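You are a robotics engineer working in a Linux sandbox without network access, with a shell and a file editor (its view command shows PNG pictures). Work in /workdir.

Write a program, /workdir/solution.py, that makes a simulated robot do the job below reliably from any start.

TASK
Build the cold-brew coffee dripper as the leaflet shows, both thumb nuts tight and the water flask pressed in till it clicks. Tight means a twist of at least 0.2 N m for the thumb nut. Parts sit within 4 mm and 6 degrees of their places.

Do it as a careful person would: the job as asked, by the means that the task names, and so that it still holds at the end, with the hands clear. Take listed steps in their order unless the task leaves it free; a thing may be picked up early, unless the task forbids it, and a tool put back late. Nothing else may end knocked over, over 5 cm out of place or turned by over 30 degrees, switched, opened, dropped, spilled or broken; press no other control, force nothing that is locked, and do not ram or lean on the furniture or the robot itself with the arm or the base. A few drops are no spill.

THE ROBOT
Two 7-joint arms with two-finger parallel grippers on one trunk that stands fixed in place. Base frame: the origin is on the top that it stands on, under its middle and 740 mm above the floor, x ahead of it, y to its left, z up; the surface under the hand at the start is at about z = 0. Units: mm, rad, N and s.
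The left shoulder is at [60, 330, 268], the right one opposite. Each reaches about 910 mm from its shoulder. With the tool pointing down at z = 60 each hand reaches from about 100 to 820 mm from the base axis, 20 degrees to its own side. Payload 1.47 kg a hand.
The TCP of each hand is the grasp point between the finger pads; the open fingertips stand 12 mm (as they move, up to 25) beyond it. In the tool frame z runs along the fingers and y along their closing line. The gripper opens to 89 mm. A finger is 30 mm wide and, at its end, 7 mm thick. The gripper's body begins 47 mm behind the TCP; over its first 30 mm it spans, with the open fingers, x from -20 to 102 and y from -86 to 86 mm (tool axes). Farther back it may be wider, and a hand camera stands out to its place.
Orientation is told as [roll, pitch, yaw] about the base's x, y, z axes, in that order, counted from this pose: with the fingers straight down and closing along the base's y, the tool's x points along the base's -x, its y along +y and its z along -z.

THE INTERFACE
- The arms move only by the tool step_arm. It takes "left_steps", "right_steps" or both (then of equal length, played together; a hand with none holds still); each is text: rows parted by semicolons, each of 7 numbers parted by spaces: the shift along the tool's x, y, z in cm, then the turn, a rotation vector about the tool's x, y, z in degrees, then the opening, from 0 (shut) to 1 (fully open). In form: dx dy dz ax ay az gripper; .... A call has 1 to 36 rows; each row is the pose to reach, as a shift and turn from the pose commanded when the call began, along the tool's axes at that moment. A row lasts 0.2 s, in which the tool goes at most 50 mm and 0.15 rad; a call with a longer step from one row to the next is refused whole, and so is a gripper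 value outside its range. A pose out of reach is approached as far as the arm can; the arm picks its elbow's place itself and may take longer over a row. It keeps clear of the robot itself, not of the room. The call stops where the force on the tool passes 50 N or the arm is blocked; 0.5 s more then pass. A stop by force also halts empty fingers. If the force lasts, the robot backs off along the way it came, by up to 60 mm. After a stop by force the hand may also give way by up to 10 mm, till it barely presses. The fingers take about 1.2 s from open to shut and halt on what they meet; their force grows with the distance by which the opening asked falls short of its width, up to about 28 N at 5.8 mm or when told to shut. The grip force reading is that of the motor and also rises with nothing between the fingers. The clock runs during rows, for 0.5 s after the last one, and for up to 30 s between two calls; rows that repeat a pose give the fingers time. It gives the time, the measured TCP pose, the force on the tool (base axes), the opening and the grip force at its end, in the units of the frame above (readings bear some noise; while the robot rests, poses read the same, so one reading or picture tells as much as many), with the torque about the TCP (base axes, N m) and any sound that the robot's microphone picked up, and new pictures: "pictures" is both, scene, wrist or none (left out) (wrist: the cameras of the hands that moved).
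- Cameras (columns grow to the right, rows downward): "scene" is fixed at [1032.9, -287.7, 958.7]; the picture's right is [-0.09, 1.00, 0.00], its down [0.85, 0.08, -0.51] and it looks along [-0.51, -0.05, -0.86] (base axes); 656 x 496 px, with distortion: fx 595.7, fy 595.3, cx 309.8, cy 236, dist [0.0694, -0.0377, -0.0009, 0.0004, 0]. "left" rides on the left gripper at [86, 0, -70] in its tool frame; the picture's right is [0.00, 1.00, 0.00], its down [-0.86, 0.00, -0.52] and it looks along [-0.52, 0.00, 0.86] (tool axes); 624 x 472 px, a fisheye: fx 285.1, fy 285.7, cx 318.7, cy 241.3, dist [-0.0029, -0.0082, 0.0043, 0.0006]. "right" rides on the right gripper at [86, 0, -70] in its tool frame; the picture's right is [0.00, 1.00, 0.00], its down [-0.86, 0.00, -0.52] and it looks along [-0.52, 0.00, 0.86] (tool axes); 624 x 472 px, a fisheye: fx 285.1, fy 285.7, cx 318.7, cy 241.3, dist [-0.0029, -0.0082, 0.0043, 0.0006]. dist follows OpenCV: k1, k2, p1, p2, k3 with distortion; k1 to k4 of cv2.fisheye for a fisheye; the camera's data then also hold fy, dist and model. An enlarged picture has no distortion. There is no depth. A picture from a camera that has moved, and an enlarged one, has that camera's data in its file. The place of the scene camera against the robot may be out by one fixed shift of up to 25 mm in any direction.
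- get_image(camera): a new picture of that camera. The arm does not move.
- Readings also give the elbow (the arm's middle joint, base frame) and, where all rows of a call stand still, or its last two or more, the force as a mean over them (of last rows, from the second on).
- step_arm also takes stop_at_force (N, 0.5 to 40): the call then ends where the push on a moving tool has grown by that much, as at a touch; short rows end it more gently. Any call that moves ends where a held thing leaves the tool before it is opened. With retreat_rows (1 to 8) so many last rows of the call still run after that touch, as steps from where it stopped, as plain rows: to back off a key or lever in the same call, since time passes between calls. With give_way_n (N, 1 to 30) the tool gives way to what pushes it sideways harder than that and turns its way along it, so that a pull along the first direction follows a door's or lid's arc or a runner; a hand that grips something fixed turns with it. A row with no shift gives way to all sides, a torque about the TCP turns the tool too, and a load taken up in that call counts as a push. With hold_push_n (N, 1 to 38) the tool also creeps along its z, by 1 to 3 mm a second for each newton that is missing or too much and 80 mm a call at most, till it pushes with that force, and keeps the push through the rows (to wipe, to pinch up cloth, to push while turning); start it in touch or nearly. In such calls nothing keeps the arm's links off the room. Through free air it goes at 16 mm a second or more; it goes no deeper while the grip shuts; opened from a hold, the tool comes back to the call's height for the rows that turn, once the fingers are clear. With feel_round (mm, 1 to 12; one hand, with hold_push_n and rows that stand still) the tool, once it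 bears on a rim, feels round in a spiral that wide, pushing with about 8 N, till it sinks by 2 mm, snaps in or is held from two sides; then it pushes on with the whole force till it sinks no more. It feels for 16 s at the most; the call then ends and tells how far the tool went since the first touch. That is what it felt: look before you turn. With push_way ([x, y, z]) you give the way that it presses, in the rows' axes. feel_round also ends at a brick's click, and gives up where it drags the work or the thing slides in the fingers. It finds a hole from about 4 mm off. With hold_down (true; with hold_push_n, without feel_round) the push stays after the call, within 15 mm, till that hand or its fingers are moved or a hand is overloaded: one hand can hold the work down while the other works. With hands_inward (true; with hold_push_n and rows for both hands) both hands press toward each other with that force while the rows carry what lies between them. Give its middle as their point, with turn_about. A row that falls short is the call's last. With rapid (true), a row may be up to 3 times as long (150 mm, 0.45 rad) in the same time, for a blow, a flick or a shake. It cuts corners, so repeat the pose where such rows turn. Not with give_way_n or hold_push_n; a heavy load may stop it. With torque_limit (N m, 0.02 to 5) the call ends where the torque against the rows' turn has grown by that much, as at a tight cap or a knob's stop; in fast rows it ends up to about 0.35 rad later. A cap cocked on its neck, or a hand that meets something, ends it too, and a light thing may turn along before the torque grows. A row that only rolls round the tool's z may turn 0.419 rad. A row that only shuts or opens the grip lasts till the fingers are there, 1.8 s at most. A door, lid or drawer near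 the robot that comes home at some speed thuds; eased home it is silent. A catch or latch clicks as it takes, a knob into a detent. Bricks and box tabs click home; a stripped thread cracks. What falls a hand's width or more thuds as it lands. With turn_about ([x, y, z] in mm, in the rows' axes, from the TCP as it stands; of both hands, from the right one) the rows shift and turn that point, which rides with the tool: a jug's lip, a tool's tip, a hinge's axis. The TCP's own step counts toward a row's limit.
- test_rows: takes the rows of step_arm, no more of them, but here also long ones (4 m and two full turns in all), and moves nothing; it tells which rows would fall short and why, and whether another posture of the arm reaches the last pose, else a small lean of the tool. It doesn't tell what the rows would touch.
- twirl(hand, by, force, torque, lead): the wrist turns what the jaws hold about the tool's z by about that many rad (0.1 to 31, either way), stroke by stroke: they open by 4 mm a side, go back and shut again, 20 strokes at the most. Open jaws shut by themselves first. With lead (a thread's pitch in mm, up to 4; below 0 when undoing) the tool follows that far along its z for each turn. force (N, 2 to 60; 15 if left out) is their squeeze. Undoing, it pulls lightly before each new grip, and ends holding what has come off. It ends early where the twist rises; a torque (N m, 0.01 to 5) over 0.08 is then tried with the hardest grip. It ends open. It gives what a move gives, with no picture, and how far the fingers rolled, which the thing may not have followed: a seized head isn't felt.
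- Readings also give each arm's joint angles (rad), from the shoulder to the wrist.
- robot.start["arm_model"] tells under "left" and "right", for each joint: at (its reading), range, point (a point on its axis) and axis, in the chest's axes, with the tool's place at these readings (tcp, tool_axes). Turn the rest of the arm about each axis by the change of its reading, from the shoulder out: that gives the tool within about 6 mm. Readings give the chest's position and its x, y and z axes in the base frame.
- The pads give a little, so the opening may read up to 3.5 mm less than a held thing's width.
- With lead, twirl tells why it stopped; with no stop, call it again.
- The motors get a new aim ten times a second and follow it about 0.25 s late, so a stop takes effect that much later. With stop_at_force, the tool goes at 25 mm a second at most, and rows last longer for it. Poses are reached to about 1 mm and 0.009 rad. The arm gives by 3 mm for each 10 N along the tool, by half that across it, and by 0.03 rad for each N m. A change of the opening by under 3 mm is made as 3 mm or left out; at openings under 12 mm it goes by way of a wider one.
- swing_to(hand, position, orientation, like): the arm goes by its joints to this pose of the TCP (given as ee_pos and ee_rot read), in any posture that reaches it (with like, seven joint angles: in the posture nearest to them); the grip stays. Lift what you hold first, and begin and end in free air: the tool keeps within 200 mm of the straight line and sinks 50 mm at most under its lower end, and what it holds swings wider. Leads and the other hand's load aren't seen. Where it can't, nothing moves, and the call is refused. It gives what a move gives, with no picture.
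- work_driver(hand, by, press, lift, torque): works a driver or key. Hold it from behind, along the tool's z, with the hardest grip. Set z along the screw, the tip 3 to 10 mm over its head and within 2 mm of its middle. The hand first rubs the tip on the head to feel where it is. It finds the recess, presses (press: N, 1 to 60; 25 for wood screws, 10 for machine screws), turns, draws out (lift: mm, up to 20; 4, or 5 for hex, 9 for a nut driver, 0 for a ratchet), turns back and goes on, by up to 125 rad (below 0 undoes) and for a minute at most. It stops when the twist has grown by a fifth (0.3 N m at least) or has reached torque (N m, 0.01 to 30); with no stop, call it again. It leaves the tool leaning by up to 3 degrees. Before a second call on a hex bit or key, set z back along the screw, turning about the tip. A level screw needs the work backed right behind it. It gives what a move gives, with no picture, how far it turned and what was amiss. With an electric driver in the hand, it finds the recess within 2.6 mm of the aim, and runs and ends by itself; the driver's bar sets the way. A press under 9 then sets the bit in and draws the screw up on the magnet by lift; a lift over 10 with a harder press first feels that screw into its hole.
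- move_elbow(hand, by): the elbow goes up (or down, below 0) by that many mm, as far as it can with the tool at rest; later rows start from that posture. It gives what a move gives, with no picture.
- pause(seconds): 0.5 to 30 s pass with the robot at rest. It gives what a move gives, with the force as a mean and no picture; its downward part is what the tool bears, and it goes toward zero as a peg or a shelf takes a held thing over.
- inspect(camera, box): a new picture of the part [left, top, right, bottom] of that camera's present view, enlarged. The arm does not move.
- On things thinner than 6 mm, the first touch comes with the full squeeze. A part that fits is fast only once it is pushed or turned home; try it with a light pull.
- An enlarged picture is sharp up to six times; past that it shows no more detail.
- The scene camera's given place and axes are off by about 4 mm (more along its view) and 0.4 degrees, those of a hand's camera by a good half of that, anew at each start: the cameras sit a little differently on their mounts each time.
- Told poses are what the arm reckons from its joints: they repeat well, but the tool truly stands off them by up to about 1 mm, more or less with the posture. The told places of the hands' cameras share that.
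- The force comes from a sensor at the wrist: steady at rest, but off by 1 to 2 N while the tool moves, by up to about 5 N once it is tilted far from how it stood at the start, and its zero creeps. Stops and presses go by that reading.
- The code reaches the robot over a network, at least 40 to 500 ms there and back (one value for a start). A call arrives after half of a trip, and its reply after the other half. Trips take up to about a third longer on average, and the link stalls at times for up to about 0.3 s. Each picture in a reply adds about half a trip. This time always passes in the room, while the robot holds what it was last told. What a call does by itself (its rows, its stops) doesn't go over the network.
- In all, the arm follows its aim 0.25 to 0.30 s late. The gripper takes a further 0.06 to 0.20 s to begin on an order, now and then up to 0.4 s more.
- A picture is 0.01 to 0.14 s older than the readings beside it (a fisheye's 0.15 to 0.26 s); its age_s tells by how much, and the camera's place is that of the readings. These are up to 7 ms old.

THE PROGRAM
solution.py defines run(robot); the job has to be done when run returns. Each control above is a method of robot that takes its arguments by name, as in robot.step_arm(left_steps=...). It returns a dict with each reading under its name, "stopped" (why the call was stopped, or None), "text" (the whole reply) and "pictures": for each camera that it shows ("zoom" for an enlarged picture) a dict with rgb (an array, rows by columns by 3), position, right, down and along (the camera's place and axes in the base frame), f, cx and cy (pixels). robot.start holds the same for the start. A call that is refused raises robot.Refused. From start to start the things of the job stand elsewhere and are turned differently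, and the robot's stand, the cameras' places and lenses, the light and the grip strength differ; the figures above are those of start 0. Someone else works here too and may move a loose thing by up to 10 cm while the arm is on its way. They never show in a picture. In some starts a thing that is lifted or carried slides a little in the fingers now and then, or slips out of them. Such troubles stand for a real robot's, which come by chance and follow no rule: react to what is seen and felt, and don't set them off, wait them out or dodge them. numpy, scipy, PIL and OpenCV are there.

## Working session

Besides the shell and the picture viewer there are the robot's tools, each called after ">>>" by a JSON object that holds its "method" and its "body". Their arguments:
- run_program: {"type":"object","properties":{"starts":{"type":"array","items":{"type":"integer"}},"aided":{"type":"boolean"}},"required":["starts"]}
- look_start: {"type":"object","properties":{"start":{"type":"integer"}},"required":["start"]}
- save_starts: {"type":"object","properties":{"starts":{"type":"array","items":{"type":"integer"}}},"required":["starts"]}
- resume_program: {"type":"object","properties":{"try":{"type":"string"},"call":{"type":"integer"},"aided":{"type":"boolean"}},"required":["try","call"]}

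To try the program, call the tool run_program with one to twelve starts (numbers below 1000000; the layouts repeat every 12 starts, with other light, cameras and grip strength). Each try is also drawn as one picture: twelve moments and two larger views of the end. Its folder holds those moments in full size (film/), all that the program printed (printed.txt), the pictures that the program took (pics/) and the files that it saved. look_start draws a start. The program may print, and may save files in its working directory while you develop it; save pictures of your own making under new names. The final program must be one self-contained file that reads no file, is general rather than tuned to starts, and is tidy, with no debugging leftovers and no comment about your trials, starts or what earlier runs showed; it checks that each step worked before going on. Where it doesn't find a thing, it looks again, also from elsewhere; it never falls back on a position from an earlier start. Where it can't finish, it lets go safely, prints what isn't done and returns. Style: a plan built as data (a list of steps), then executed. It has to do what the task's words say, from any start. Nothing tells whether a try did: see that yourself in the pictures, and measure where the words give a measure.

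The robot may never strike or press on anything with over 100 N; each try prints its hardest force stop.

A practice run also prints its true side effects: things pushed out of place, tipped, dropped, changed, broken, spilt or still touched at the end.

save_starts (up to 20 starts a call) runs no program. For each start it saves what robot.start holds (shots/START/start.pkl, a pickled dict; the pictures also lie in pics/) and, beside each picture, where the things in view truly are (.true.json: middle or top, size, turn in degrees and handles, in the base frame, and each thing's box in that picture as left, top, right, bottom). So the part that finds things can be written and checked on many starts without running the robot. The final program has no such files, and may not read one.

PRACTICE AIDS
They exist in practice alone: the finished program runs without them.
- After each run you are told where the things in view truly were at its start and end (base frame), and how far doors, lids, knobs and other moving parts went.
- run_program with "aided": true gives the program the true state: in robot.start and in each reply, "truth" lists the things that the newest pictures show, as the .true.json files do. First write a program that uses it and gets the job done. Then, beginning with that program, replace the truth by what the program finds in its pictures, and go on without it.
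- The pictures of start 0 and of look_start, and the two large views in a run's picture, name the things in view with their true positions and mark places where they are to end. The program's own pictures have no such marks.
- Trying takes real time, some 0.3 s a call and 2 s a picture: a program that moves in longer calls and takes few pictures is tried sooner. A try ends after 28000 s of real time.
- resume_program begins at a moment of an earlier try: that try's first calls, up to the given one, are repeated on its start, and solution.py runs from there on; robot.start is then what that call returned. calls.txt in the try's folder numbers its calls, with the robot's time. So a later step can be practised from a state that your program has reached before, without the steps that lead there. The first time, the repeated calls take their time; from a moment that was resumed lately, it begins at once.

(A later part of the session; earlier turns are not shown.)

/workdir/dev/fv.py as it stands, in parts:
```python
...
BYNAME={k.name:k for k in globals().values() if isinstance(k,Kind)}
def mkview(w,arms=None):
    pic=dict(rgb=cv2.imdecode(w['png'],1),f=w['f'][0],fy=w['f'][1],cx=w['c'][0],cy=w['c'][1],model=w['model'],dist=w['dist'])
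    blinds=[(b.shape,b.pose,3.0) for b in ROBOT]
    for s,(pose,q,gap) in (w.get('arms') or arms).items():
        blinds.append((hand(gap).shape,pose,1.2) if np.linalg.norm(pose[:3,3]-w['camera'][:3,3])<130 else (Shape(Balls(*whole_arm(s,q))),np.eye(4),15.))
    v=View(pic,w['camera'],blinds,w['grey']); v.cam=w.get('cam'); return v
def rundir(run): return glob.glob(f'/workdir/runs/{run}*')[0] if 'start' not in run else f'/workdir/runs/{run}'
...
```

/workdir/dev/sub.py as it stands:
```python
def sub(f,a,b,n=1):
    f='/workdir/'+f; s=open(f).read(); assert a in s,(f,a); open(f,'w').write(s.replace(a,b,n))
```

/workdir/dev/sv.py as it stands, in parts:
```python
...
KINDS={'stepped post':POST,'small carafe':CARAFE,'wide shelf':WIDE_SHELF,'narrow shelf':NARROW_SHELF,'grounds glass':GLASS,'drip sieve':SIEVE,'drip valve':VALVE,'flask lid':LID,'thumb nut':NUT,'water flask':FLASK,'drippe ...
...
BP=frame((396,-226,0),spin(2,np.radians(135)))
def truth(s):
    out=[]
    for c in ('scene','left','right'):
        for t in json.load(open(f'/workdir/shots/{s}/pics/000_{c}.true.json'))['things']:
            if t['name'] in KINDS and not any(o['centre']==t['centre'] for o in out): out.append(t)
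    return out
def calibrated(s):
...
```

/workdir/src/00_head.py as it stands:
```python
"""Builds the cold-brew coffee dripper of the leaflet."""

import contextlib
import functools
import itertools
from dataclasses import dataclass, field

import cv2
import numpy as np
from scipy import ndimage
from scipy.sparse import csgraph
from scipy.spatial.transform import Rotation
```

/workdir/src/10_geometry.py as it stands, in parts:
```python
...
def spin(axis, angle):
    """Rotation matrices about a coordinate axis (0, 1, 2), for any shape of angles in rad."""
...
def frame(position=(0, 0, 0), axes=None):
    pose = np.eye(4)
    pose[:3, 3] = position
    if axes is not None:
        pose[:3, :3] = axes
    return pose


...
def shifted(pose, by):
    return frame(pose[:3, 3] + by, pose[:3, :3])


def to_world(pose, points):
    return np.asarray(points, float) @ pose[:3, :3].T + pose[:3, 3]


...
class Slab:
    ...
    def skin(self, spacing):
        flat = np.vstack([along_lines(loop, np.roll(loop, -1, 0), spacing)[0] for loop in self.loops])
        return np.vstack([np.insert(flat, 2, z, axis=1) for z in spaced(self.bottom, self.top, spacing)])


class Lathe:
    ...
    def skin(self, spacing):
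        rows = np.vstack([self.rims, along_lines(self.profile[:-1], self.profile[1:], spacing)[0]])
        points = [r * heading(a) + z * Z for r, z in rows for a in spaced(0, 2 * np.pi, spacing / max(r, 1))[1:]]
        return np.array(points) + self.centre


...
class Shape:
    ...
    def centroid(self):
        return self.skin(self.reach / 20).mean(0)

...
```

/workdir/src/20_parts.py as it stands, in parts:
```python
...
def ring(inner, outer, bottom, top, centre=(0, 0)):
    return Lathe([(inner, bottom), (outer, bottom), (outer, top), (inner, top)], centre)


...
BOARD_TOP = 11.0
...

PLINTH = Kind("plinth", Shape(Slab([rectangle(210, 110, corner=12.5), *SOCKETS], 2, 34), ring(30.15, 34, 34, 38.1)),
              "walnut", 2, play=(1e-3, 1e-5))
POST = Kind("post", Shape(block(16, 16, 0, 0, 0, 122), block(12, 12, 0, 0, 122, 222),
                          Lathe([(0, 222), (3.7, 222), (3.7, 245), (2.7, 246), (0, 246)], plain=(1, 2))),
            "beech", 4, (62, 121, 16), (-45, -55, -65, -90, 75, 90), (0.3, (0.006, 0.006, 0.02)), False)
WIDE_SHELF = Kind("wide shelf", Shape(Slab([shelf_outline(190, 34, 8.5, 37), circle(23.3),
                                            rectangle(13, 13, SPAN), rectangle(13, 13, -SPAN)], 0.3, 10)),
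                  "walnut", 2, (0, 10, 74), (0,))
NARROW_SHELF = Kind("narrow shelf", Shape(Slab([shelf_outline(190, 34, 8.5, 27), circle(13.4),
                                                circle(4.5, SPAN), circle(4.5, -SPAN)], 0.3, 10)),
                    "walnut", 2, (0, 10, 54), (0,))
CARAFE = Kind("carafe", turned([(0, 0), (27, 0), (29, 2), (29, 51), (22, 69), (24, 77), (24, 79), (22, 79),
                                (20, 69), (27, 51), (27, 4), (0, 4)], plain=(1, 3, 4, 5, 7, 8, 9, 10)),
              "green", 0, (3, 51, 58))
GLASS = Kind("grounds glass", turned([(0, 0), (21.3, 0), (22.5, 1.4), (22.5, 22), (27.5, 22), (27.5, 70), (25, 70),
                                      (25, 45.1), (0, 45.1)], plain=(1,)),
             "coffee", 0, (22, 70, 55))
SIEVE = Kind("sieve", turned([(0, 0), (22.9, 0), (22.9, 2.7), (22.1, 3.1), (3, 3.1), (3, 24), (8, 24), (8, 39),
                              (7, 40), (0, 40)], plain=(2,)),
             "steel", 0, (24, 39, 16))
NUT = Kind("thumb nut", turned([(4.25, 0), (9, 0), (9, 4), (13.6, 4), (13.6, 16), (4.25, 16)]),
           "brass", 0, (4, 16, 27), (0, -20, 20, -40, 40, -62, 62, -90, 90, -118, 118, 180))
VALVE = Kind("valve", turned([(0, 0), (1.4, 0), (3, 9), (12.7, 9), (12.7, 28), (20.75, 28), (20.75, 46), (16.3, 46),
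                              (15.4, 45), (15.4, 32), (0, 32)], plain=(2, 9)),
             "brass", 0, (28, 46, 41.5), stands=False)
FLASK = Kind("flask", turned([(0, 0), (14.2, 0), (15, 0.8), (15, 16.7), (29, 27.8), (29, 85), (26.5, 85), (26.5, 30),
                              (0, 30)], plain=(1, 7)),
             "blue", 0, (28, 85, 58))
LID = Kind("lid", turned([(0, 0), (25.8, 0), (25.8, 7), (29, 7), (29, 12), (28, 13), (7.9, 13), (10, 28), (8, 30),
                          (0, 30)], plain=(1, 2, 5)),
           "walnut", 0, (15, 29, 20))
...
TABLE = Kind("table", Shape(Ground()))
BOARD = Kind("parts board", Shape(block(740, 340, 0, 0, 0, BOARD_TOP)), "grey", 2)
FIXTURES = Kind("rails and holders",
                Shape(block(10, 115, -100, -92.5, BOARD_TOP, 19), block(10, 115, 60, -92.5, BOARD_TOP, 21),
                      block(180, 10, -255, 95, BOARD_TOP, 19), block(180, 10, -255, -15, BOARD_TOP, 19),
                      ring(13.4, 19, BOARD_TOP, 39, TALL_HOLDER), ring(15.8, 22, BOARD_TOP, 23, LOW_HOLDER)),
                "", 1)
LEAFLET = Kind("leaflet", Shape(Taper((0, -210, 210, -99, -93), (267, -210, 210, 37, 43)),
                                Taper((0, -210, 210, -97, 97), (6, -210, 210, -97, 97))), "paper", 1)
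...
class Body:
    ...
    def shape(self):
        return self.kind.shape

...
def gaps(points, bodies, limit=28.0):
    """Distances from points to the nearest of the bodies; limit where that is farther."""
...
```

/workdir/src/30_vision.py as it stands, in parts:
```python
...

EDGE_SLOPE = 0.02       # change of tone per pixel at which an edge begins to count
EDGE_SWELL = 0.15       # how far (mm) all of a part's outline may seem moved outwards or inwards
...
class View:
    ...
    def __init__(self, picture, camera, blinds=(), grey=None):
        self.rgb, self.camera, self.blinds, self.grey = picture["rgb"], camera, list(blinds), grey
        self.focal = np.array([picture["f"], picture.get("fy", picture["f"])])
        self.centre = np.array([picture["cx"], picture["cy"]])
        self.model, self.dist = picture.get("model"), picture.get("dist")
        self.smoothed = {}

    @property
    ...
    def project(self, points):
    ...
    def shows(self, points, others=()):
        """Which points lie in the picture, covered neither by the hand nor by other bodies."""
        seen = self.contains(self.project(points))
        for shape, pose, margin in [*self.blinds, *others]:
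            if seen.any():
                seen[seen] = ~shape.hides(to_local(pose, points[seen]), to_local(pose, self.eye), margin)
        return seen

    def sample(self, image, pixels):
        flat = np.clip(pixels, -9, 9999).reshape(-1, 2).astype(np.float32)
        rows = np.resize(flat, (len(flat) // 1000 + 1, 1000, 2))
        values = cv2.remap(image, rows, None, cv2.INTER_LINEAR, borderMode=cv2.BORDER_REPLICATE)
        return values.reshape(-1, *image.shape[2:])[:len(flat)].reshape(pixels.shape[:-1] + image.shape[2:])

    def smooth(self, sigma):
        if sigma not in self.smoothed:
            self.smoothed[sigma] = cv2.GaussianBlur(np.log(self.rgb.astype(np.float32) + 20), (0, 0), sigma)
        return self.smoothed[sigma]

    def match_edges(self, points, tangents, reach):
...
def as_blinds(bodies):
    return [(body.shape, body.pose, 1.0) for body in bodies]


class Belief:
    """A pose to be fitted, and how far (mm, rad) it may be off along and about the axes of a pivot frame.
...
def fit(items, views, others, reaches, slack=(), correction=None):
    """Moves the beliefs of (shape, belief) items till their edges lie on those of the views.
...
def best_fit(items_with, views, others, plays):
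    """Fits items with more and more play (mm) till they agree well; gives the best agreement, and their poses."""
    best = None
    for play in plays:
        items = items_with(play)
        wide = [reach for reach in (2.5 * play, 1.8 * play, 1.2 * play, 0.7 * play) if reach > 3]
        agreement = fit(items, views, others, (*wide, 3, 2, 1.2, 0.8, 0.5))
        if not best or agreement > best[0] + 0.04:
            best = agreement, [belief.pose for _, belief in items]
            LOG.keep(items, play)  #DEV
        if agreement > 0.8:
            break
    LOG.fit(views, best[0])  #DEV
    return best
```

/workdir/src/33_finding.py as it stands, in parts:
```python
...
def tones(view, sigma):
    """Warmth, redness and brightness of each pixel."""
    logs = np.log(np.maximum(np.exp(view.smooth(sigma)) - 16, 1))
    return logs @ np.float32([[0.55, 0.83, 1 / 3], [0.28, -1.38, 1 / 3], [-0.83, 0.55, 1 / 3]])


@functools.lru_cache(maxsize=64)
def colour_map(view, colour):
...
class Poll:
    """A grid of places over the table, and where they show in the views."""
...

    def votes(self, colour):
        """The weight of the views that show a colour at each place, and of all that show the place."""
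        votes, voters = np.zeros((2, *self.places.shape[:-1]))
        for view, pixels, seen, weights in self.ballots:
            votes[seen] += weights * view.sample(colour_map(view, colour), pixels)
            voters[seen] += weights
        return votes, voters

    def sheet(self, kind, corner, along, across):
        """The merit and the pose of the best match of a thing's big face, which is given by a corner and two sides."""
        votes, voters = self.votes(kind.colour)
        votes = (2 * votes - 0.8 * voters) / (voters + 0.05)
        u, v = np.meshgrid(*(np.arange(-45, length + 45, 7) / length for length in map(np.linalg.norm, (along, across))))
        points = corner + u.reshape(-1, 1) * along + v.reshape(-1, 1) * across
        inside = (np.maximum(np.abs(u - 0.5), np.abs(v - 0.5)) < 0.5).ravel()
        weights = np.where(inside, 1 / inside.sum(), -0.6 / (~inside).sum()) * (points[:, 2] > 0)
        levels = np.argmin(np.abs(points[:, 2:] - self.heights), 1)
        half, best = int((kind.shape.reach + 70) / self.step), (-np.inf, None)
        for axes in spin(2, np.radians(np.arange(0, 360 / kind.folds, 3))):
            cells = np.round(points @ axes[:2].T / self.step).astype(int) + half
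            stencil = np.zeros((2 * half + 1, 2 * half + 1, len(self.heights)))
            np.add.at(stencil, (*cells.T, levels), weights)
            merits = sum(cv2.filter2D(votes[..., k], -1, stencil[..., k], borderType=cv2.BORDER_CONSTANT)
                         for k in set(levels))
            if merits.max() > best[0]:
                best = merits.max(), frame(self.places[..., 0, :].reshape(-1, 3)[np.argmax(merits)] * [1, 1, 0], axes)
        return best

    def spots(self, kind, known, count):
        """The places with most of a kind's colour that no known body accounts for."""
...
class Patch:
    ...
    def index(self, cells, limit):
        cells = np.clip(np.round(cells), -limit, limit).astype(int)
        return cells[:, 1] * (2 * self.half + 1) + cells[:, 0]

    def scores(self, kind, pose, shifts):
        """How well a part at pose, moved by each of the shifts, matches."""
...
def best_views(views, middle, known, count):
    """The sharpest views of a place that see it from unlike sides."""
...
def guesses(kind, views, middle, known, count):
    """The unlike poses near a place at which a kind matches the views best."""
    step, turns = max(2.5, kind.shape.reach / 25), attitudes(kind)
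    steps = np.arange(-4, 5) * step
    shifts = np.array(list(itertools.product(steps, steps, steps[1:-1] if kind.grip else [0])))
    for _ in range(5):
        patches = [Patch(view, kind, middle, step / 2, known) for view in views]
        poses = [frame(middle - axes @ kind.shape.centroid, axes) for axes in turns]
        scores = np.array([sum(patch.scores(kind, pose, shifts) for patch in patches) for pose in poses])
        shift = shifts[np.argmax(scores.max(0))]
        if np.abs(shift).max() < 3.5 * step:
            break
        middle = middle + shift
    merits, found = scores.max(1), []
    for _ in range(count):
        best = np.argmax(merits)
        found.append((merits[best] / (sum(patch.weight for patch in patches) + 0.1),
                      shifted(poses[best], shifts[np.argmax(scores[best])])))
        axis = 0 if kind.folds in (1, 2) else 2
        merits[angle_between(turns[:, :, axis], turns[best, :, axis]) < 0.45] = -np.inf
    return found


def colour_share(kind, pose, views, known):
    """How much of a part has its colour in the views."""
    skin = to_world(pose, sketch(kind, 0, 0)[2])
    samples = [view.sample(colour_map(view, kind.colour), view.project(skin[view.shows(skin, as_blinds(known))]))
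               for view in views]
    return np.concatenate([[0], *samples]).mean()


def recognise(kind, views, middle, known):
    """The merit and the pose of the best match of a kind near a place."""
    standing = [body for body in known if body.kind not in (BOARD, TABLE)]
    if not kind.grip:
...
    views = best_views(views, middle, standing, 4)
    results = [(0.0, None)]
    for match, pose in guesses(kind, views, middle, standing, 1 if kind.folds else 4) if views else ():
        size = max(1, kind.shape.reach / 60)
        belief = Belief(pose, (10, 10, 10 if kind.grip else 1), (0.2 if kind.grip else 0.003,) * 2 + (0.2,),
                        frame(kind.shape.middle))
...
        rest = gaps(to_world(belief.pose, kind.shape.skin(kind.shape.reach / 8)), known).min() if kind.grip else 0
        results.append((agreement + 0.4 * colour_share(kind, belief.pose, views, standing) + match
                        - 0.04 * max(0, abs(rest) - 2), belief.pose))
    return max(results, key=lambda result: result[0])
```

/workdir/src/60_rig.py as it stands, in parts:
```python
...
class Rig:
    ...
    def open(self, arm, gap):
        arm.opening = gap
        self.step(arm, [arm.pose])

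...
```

View /workdir/pics/m.png

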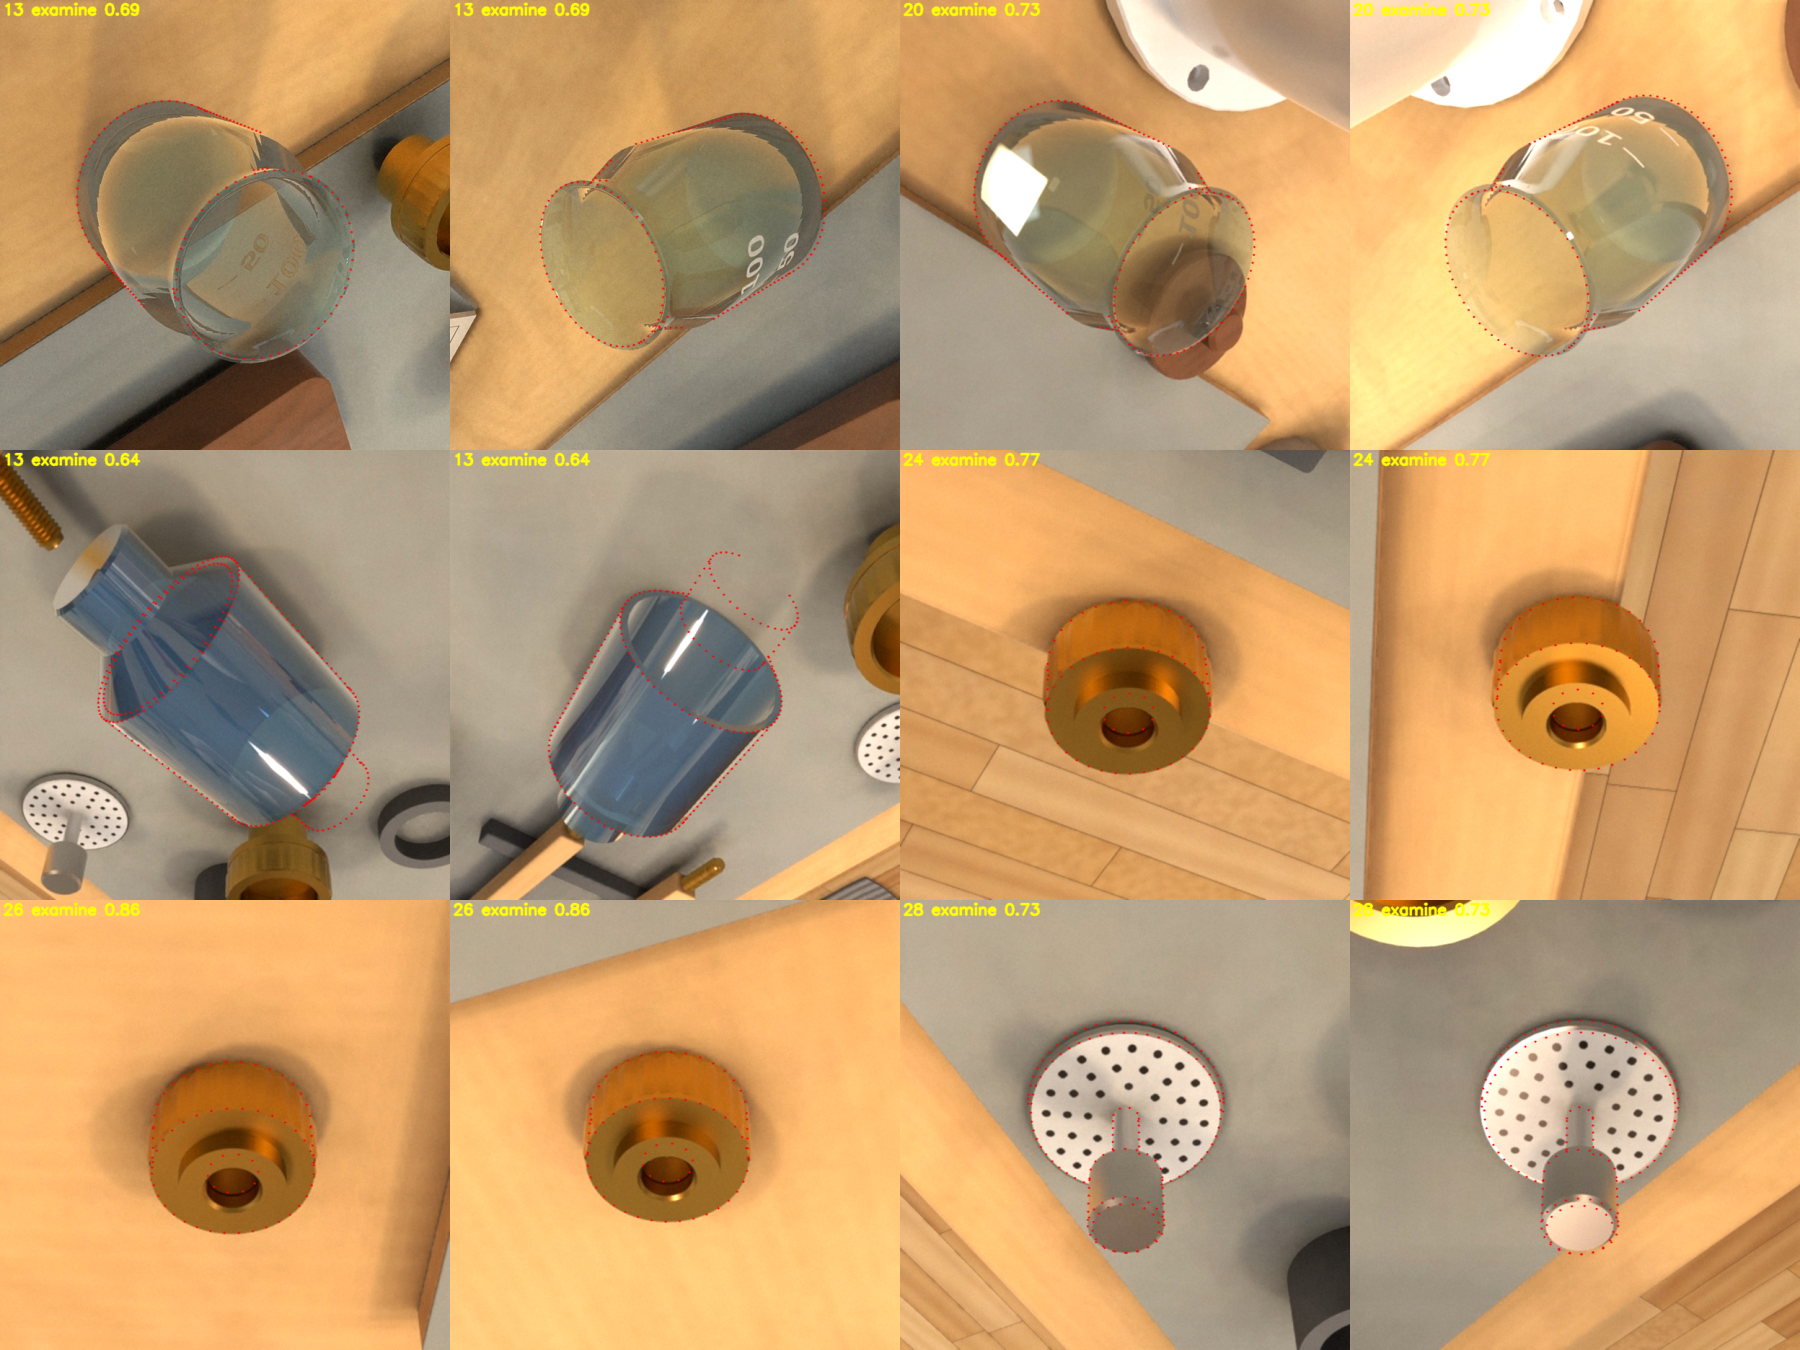

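```bash
cd /workdir/dev && python3 - <<'E'
from sub import sub
sub('src/30_vision.py','''        self.smoothed = {}
''','')
sub('src/30_vision.py','''    def smooth(self, sigma):
        if sigma not in self.smoothed:
            self.smoothed[sigma] = cv2.GaussianBlur(np.log(self.rgb.astype(np.float32) + 20), (0, 0), sigma)
        return self.smoothed[sigma]
''','''    @functools.lru_cache(maxsize=12)
    def smooth(self, sigma):
        return cv2.GaussianBlur(cv2.LUT(self.rgb, TONES), (0, 0), sigma)

    def cover(self, bodies):
        """A map of the pixels that the hulls of some bodies take."""
        mask = np.zeros(self.rgb.shape[:2], np.uint8)
        for body in bodies:
            pixels = self.project(to_world(body.pose, body.shape.skin(body.shape.reach / 8)))
            cv2.fillConvexPoly(mask, cv2.convexHull(np.clip(pixels, -2e3, 2e3).astype(np.int32)), 1)
        return cv2.dilate(mask, np.ones((5, 5)))
''')
sub('src/30_vision.py','''EDGE_SLOPE =''','''TONES = np.log(np.arange(256, dtype=np.float32) + 20)
EDGE_SLOPE =''')
sub('src/30_vision.py','''        agreement = fit(items, views, others, (*wide, 3, 2, 1.2, 0.8, 0.5))''','''        agreement = fit(items, [copy.copy(view) for view in views] if len(views) > 1 else views, others,
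                        (*wide, 3, 2, 1.2, 0.8, 0.5), [0.3] * len(views) if len(views) > 1 else ())''')
sub('src/00_head.py','import contextlib','import contextlib\nimport copy')
sub('src/33_finding.py','@functools.lru_cache(maxsize=64)','@functools.lru_cache(maxsize=16)')
sub('src/33_finding.py','''    def votes(self, colour):
        """The weight of the views that show a colour at each place, and of all that show the place."""
        votes, voters = np.zeros((2, *self.places.shape[:-1]))
        for view, pixels, seen, weights in self.ballots:
''','''    def votes(self, colour, alike=()):
        """The weight of the views that show a colour at each place, and of all that show no alike body there."""
        votes, voters = np.zeros((2, *self.places.shape[:-1]))
        for view, pixels, seen, weights in self.ballots:
            weights = weights * (1 - view.sample(view.cover(alike), pixels))
''')
sub('src/33_finding.py','''        votes, voters = self.votes(kind.colour)
        votes = (votes / (voters + 0.15)) ** 2''','''        votes, voters = self.votes(kind.colour, [body for body in known if body.kind.colour in (kind.colour, "paper")])
        votes = (votes / (voters + 0.15)) ** 2''')
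s=open('../src/33_finding.py').read()
s=s[:s.index('def recognise(')]+'''def flipped(kind, pose):
    """The pose of a part that is turned end for end about its widest stretch."""
    return pose @ frame(Z * sum(kind.grip[:2]), spin(0, np.pi))


def unrest(kind, pose, known):
    """What speaks against a pose at which a part floats, or sinks into something."""
    return 0.04 * max(0, abs(gaps(to_world(pose, kind.shape.skin(kind.shape.reach / 8)), known).min()) - 1.5)


def recognise(kind, views, middle, known):
    """The merit and the pose of the best match of a kind near a place."""
    standing = [body for body in known if body.kind not in (BOARD, TABLE)]
    if not kind.grip:
        middle = np.array([*middle[:2], kind.shape.centroid[2] + BOARD_TOP])
    views, size = best_views(views, middle, standing, 4), max(1, kind.shape.reach / 60)

    def refined(pose):
        belief = Belief(pose, (10, 10, 10 if kind.grip else 1), (0.2 if kind.grip else 0.003,) * 2 + (0.2,),
                        frame(kind.shape.middle))
        agreement = fit([(kind.shape, belief)], views, as_blinds(standing), (4 * size, 2.5 * size, 1.5 * size, 1.5))
        return (agreement + 0.4 * colour_share(kind, belief.pose, views, standing)
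                - (unrest(kind, belief.pose, known) if kind.grip else 0), belief.pose)

    if not views:
        return 0.0, None
    best = max(map(refined, guesses(kind, views, middle, standing, 1 if kind.folds else 3)), key=merit_of)
    return best if kind.folds else max(best, refined(flipped(kind, best[1])), key=merit_of)


def merit_of(find):
    return find[0]


'''
s=s.replace('''        found.append((merits[best] / (sum(patch.weight for patch in patches) + 0.1),
                      shifted(poses[best], shifts[np.argmax(scores[best])])))''','''        found.append(shifted(poses[best], shifts[np.argmax(scores[best])]))''')
open('../src/33_finding.py','w').write(s)
sub('src/20_parts.py','''ring(30.15, 34, 34, 38.1)),''','''ring(30.15, 34, 34, 38.1)),''')
E
cat > t5.py <<'E'
from fv import *
import resource
exec(open('log.py').read())
REF=L('ref.pkl')
def grey_of(vs,board):
    rng=np.random.default_rng(0); p=to_world(board,np.c_[rng.uniform(-360,360,1500),rng.uniform(-160,160,1500),np.full(1500,11)])
    return np.median(np.vstack([v.sample(tones(v,.8),v.project(p[v.shows(p)])) for v in vs]),0)
ORDER=(NARROW_SHELF,WIDE_SHELF,POST,POST,FLASK,LID,GLASS,CARAFE,VALVE,NUT,NUT,SIEVE)
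def data(a):
    if 'start' in a:
        e=L(rundir(a)+'/views.pkl')['tour'][0]; s=int(a.split('start')[1])%12
        return s,[mkview(w) for w in e['views']],[Body(BYNAME[n],p) for n,p in e['bodies']]
    s=int(a); V,P,info=calibrated(s)
    vs=[v for v in V if v.tag=='wide' and v.cam=='right']; g=grey_of(vs,BP)
    for v in vs: v.grey=g
    ref=[Body(BYNAME[n],p) for n,p,a in REF[s]]; board=[b for b in ref if b.kind is BOARD][0]
    return s,vs,[Body(TABLE,board.pose),board,Body(FIXTURES,board.pose),*[b for b in ref if b.kind in (LEAFLET,PLINTH)]]
def one(a):
    s,vs,known=data(a); out=[]; T=truth(s); t0=time.time()
    board=[b for b in known if b.kind is BOARD][0]
    t=time.time(); poll=Poll(vs,board.pose,(560,380),[b for b in known if b.kind is LEAFLET]); out.append('%s poll %.1f'%(a,time.time()-t))
    for k in ORDER:
        t=time.time(); res=[]
        for sp in poll.spots(k,known,5):
            m,p=recognise(k,vs,sp,known)
            if p is None: continue
            b=Body(k,p); r=min([r for r in T if KINDS[r['name']] is k],key=lambda r:np.linalg.norm(r['centre']-b.middle))
            res.append((m,np.linalg.norm(r['centre']-b.middle),abs(np.degrees(b.tilt)-r['tilt']),b))
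            if m>0.95: break
        best=sorted(res,key=lambda r:-r[0])[:1]
        known+=[r[3] for r in best]
        bad=not best or any(r[1]>4 or r[2]>8 for r in best)
        if bad or len(res)>1 or best[0][0]<.8: out.append('  %s %-13s %4.1fs '%('BAD' if bad else '   ',k.name,time.time()-t)+' | '.join('%.2f %.0f %.0f'%r[:3] for r in res))
    out[0]+=' total %.0fs %dMB'%(time.time()-t0,resource.getrusage(0).ru_maxrss/1e3)
    return '\n'.join(out)
if __name__=='__main__':
    from multiprocessing import Pool
    for r in Pool(2).imap(one,sys.argv[1:]): print(r)
E
OMP_NUM_THREADS=1 python3 t5.py 015_start0 015_start9 $(seq 0 11)
```

```text
015_start0 poll 2.6 total 57s 235MB
      narrow shelf   3.4s 0.40 625 5 | 1.17 1 1
      wide shelf     3.1s 0.31 513 5 | 1.08 1 1
      post           8.8s 0.70 91 0 | 1.20 2 0
      post           5.6s 0.70 91 0 | 1.11 2 0
      grounds glass 10.1s 0.52 2 1 | -0.10 710 30 | 0.06 403 38
      sieve         11.0s 0.94 2 1 | 0.64 413 63 | 0.32 396 51 | 0.35 543 61 | -0.10 354 119
015_start9 poll 2.1 total 76s 230MB
      narrow shelf   2.9s 0.35 582 1 | 1.03 1 2
      wide shelf     2.3s 0.26 487 10 | 1.03 1 0
      post           7.4s 0.75 90 1 | 1.06 1 0
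      flask          2.1s 0.79 1 1
      grounds glass 23.5s 0.51 4 2 | -0.55 764 60 | -0.05 833 9 | -0.66 577 0 | 0.23 861 58
      valve          9.7s 0.87 1 4 | 0.14 382 173 | -0.56 681 128 | 0.55 366 126
  BAD thumb nut      1.7s 1.04 4 179
  BAD thumb nut      6.1s 0.74 6 167 | 0.27 554 64 | 0.48 563 54
      sieve          7.9s 0.85 1 1 | 0.43 335 105 | 0.63 524 55 | -0.15 362 49 | 0.53 454 15multiprocessing.pool.RemoteTraceback: 
"""
Traceback (most recent call last):
  File "/workdir/dev/t5.py", line 19, in one
    s,vs,known=data(a); out=[]; T=truth(s); t0=time.time()
               ~~~~^^^
  File "/workdir/dev/t5.py", line 13, in data
    s=int(a); V,P,info=calibrated(s)
                       ~~~~~~~~~~^^^
  File "/workdir/dev/sv.py", line 28, in calibrated
    a,=fit([(PLINTH.shape,b)],vs,(),(7,5,3,2,1.2,.8,.6),[.3]*len(vs),cor)
    ^^
TypeError: cannot unpack non-iterable numpy.float32 object
"""

The above exception was the direct cause of the following exception:

Traceback (most recent call last):
  File "/workdir/dev/t5.py", line 38, in <module>
    for r in Pool(2).imap(one,sys.argv[1:]): print(r)
             ~~~~~~~~~~~~^^^^^^^^^^^^^^^^^^
TypeError: cannot unpack non-iterable numpy.float32 object
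```

```bash
cd /workdir && ls -la . src dev && wc -l src/*.py && cat build.sh
```

```text
.:
total 148
drwxr-xr-x  8 agent agent   4096 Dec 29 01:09 .
drwxr-xr-x 22 root  root    4096 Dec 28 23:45 ..
-rwxr-xr-x  1 agent agent    173 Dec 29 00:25 build.sh
drwxr-xr-x  2 agent agent   4096 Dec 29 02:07 dev
-rwxr-xr-x  1 agent agent    314 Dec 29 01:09 lg
drwxr-xr-x  2 agent agent   4096 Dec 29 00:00 pics
drwxr-xr-x 27 agent agent   4096 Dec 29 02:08 runs
drwxr-xr-x 26 agent agent   4096 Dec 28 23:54 shots
-rw-r--r--  1 agent agent 101995 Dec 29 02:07 solution.py
drwxr-xr-x  2 agent agent   4096 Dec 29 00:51 src
drwxr-xr-x  3 agent agent   4096 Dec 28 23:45 start0
-rw-r--r--  1 agent agent    385 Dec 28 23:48 tt.py

dev:
total 2172
drwxr-xr-x 2 agent agent    4096 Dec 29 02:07 .
drwxr-xr-x 8 agent agent    4096 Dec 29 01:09 ..
-rw-r--r-- 1 agent agent    1951 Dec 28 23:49 base.py
-rw-r--r-- 1 agent agent     278 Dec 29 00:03 cal0r.pkl
-rw-r--r-- 1 agent agent    1464 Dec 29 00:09 cal7.pkl
-rw-r--r-- 1 agent agent 1981164 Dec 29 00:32 col.pkl
-rw-r--r-- 1 agent agent    2673 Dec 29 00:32 col.py
-rw-r--r-- 1 agent agent    1326 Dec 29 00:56 fake.py
-rw-r--r-- 1 agent agent    1729 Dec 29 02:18 fv.py
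-rw-r--r-- 1 agent agent     892 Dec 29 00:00 grid.py
-rw-r--r-- 1 agent agent    3490 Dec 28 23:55 kin.py
-rw-r--r-- 1 agent agent     972 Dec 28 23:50 leaf.py
-rw-r--r-- 1 agent agent    5441 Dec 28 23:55 lib0.py
-rw-r--r-- 1 agent agent    2462 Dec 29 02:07 log.py
-rw-r--r-- 1 agent agent     641 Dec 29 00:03 m1.py
-rw-r--r-- 1 agent agent    1070 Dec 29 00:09 m2.py
-rw-r--r-- 1 agent agent    3002 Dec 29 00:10 m3.py
-rw-r--r-- 1 agent agent    2108 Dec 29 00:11 m4.py
-rw-r--r-- 1 agent agent     819 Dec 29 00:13 m5.py
-rw-r--r-- 1 agent agent     561 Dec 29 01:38 m6.py
-rw-r--r-- 1 agent agent    3382 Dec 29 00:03 meas.py
-rw-r--r-- 1 agent agent     221 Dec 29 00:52 mkref.py
-rw-r--r-- 1 agent agent     718 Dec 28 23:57 mont.py
-rw-r--r-- 1 agent agent     359 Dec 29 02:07 only_survey.py
-rw-r--r-- 1 agent agent     974 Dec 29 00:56 quick.py
-rw-r--r-- 1 agent agent   33309 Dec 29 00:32 ref.pkl
-rw-r--r-- 1 agent agent    1602 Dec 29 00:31 ref.py
-rw-r--r-- 1 agent agent   27851 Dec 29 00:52 refdata.py
-rw-r--r-- 1 agent agent     116 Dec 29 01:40 sub.py
-rw-r--r-- 1 agent agent    2674 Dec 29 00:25 survey0.py
-rw-r--r-- 1 agent agent    2010 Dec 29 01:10 sv.py
-rw-r--r-- 1 agent agent     620 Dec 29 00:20 t1.py
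-rw-r--r-- 1 agent agent     701 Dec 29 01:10 t10.py
-rw-r--r-- 1 agent agent     337 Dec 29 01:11 t11.py
-rw-r--r-- 1 agent agent     181 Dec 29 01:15 t12.py
-rw-r--r-- 1 agent agent    1158 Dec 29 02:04 t13.py
-rw-r--r-- 1 agent agent     822 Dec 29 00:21 t2.py
-rw-r--r-- 1 agent agent     930 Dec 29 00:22 t3.py
-rw-r--r-- 1 agent agent     758 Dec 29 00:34 t4.py
-rw-r--r-- 1 agent agent    2197 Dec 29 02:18 t5.py
-rw-r--r-- 1 agent agent    2910 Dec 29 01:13 t6.py
-rw-r--r-- 1 agent agent     459 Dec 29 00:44 t7.py
-rw-r--r-- 1 agent agent    1024 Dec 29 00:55 t8.py
-rw-r--r-- 1 agent agent     425 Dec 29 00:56 t9.py
-rw-r--r-- 1 agent agent    1297 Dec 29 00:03 v.py

src:
total 128
drwxr-xr-x 2 agent agent  4096 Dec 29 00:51 .
drwxr-xr-x 8 agent agent  4096 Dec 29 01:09 ..
-rw-r--r-- 1 agent agent   300 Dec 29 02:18 00_head.py
-rw-r--r-- 1 agent agent 12698 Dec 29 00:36 10_geometry.py
-rw-r--r-- 1 agent agent  6363 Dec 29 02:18 20_parts.py
-rw-r--r-- 1 agent agent 10801 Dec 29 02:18 30_vision.py
-rw-r--r-- 1 agent agent 13375 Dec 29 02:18 33_finding.py
-rw-r--r-- 1 agent agent  8087 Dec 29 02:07 40_arm.py
-rw-r--r-- 1 agent agent 19608 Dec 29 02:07 50_planning.py
-rw-r--r-- 1 agent agent  7278 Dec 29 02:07 60_rig.py
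-rw-r--r-- 1 agent agent 14117 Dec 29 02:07 70_scout.py
-rw-r--r-- 1 agent agent  6647 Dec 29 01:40 80_work.py
-rw-r--r-- 1 agent agent   904 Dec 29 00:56 90_plan.py
    14 src/00_head.py
   314 src/10_geometry.py
   119 src/20_parts.py
   210 src/30_vision.py
   246 src/33_finding.py
   165 src/40_arm.py
   363 src/50_planning.py
   165 src/60_rig.py
   280 src/70_scout.py
   141 src/80_work.py
    19 src/90_plan.py
  2036 total
#!/bin/sh
# build.sh [extra files appended]
cd /workdir; cat src/*.py "$@" > solution.py; python3 -c "import ast;ast.parse(open('solution.py').read())" && wc -l solution.py
```

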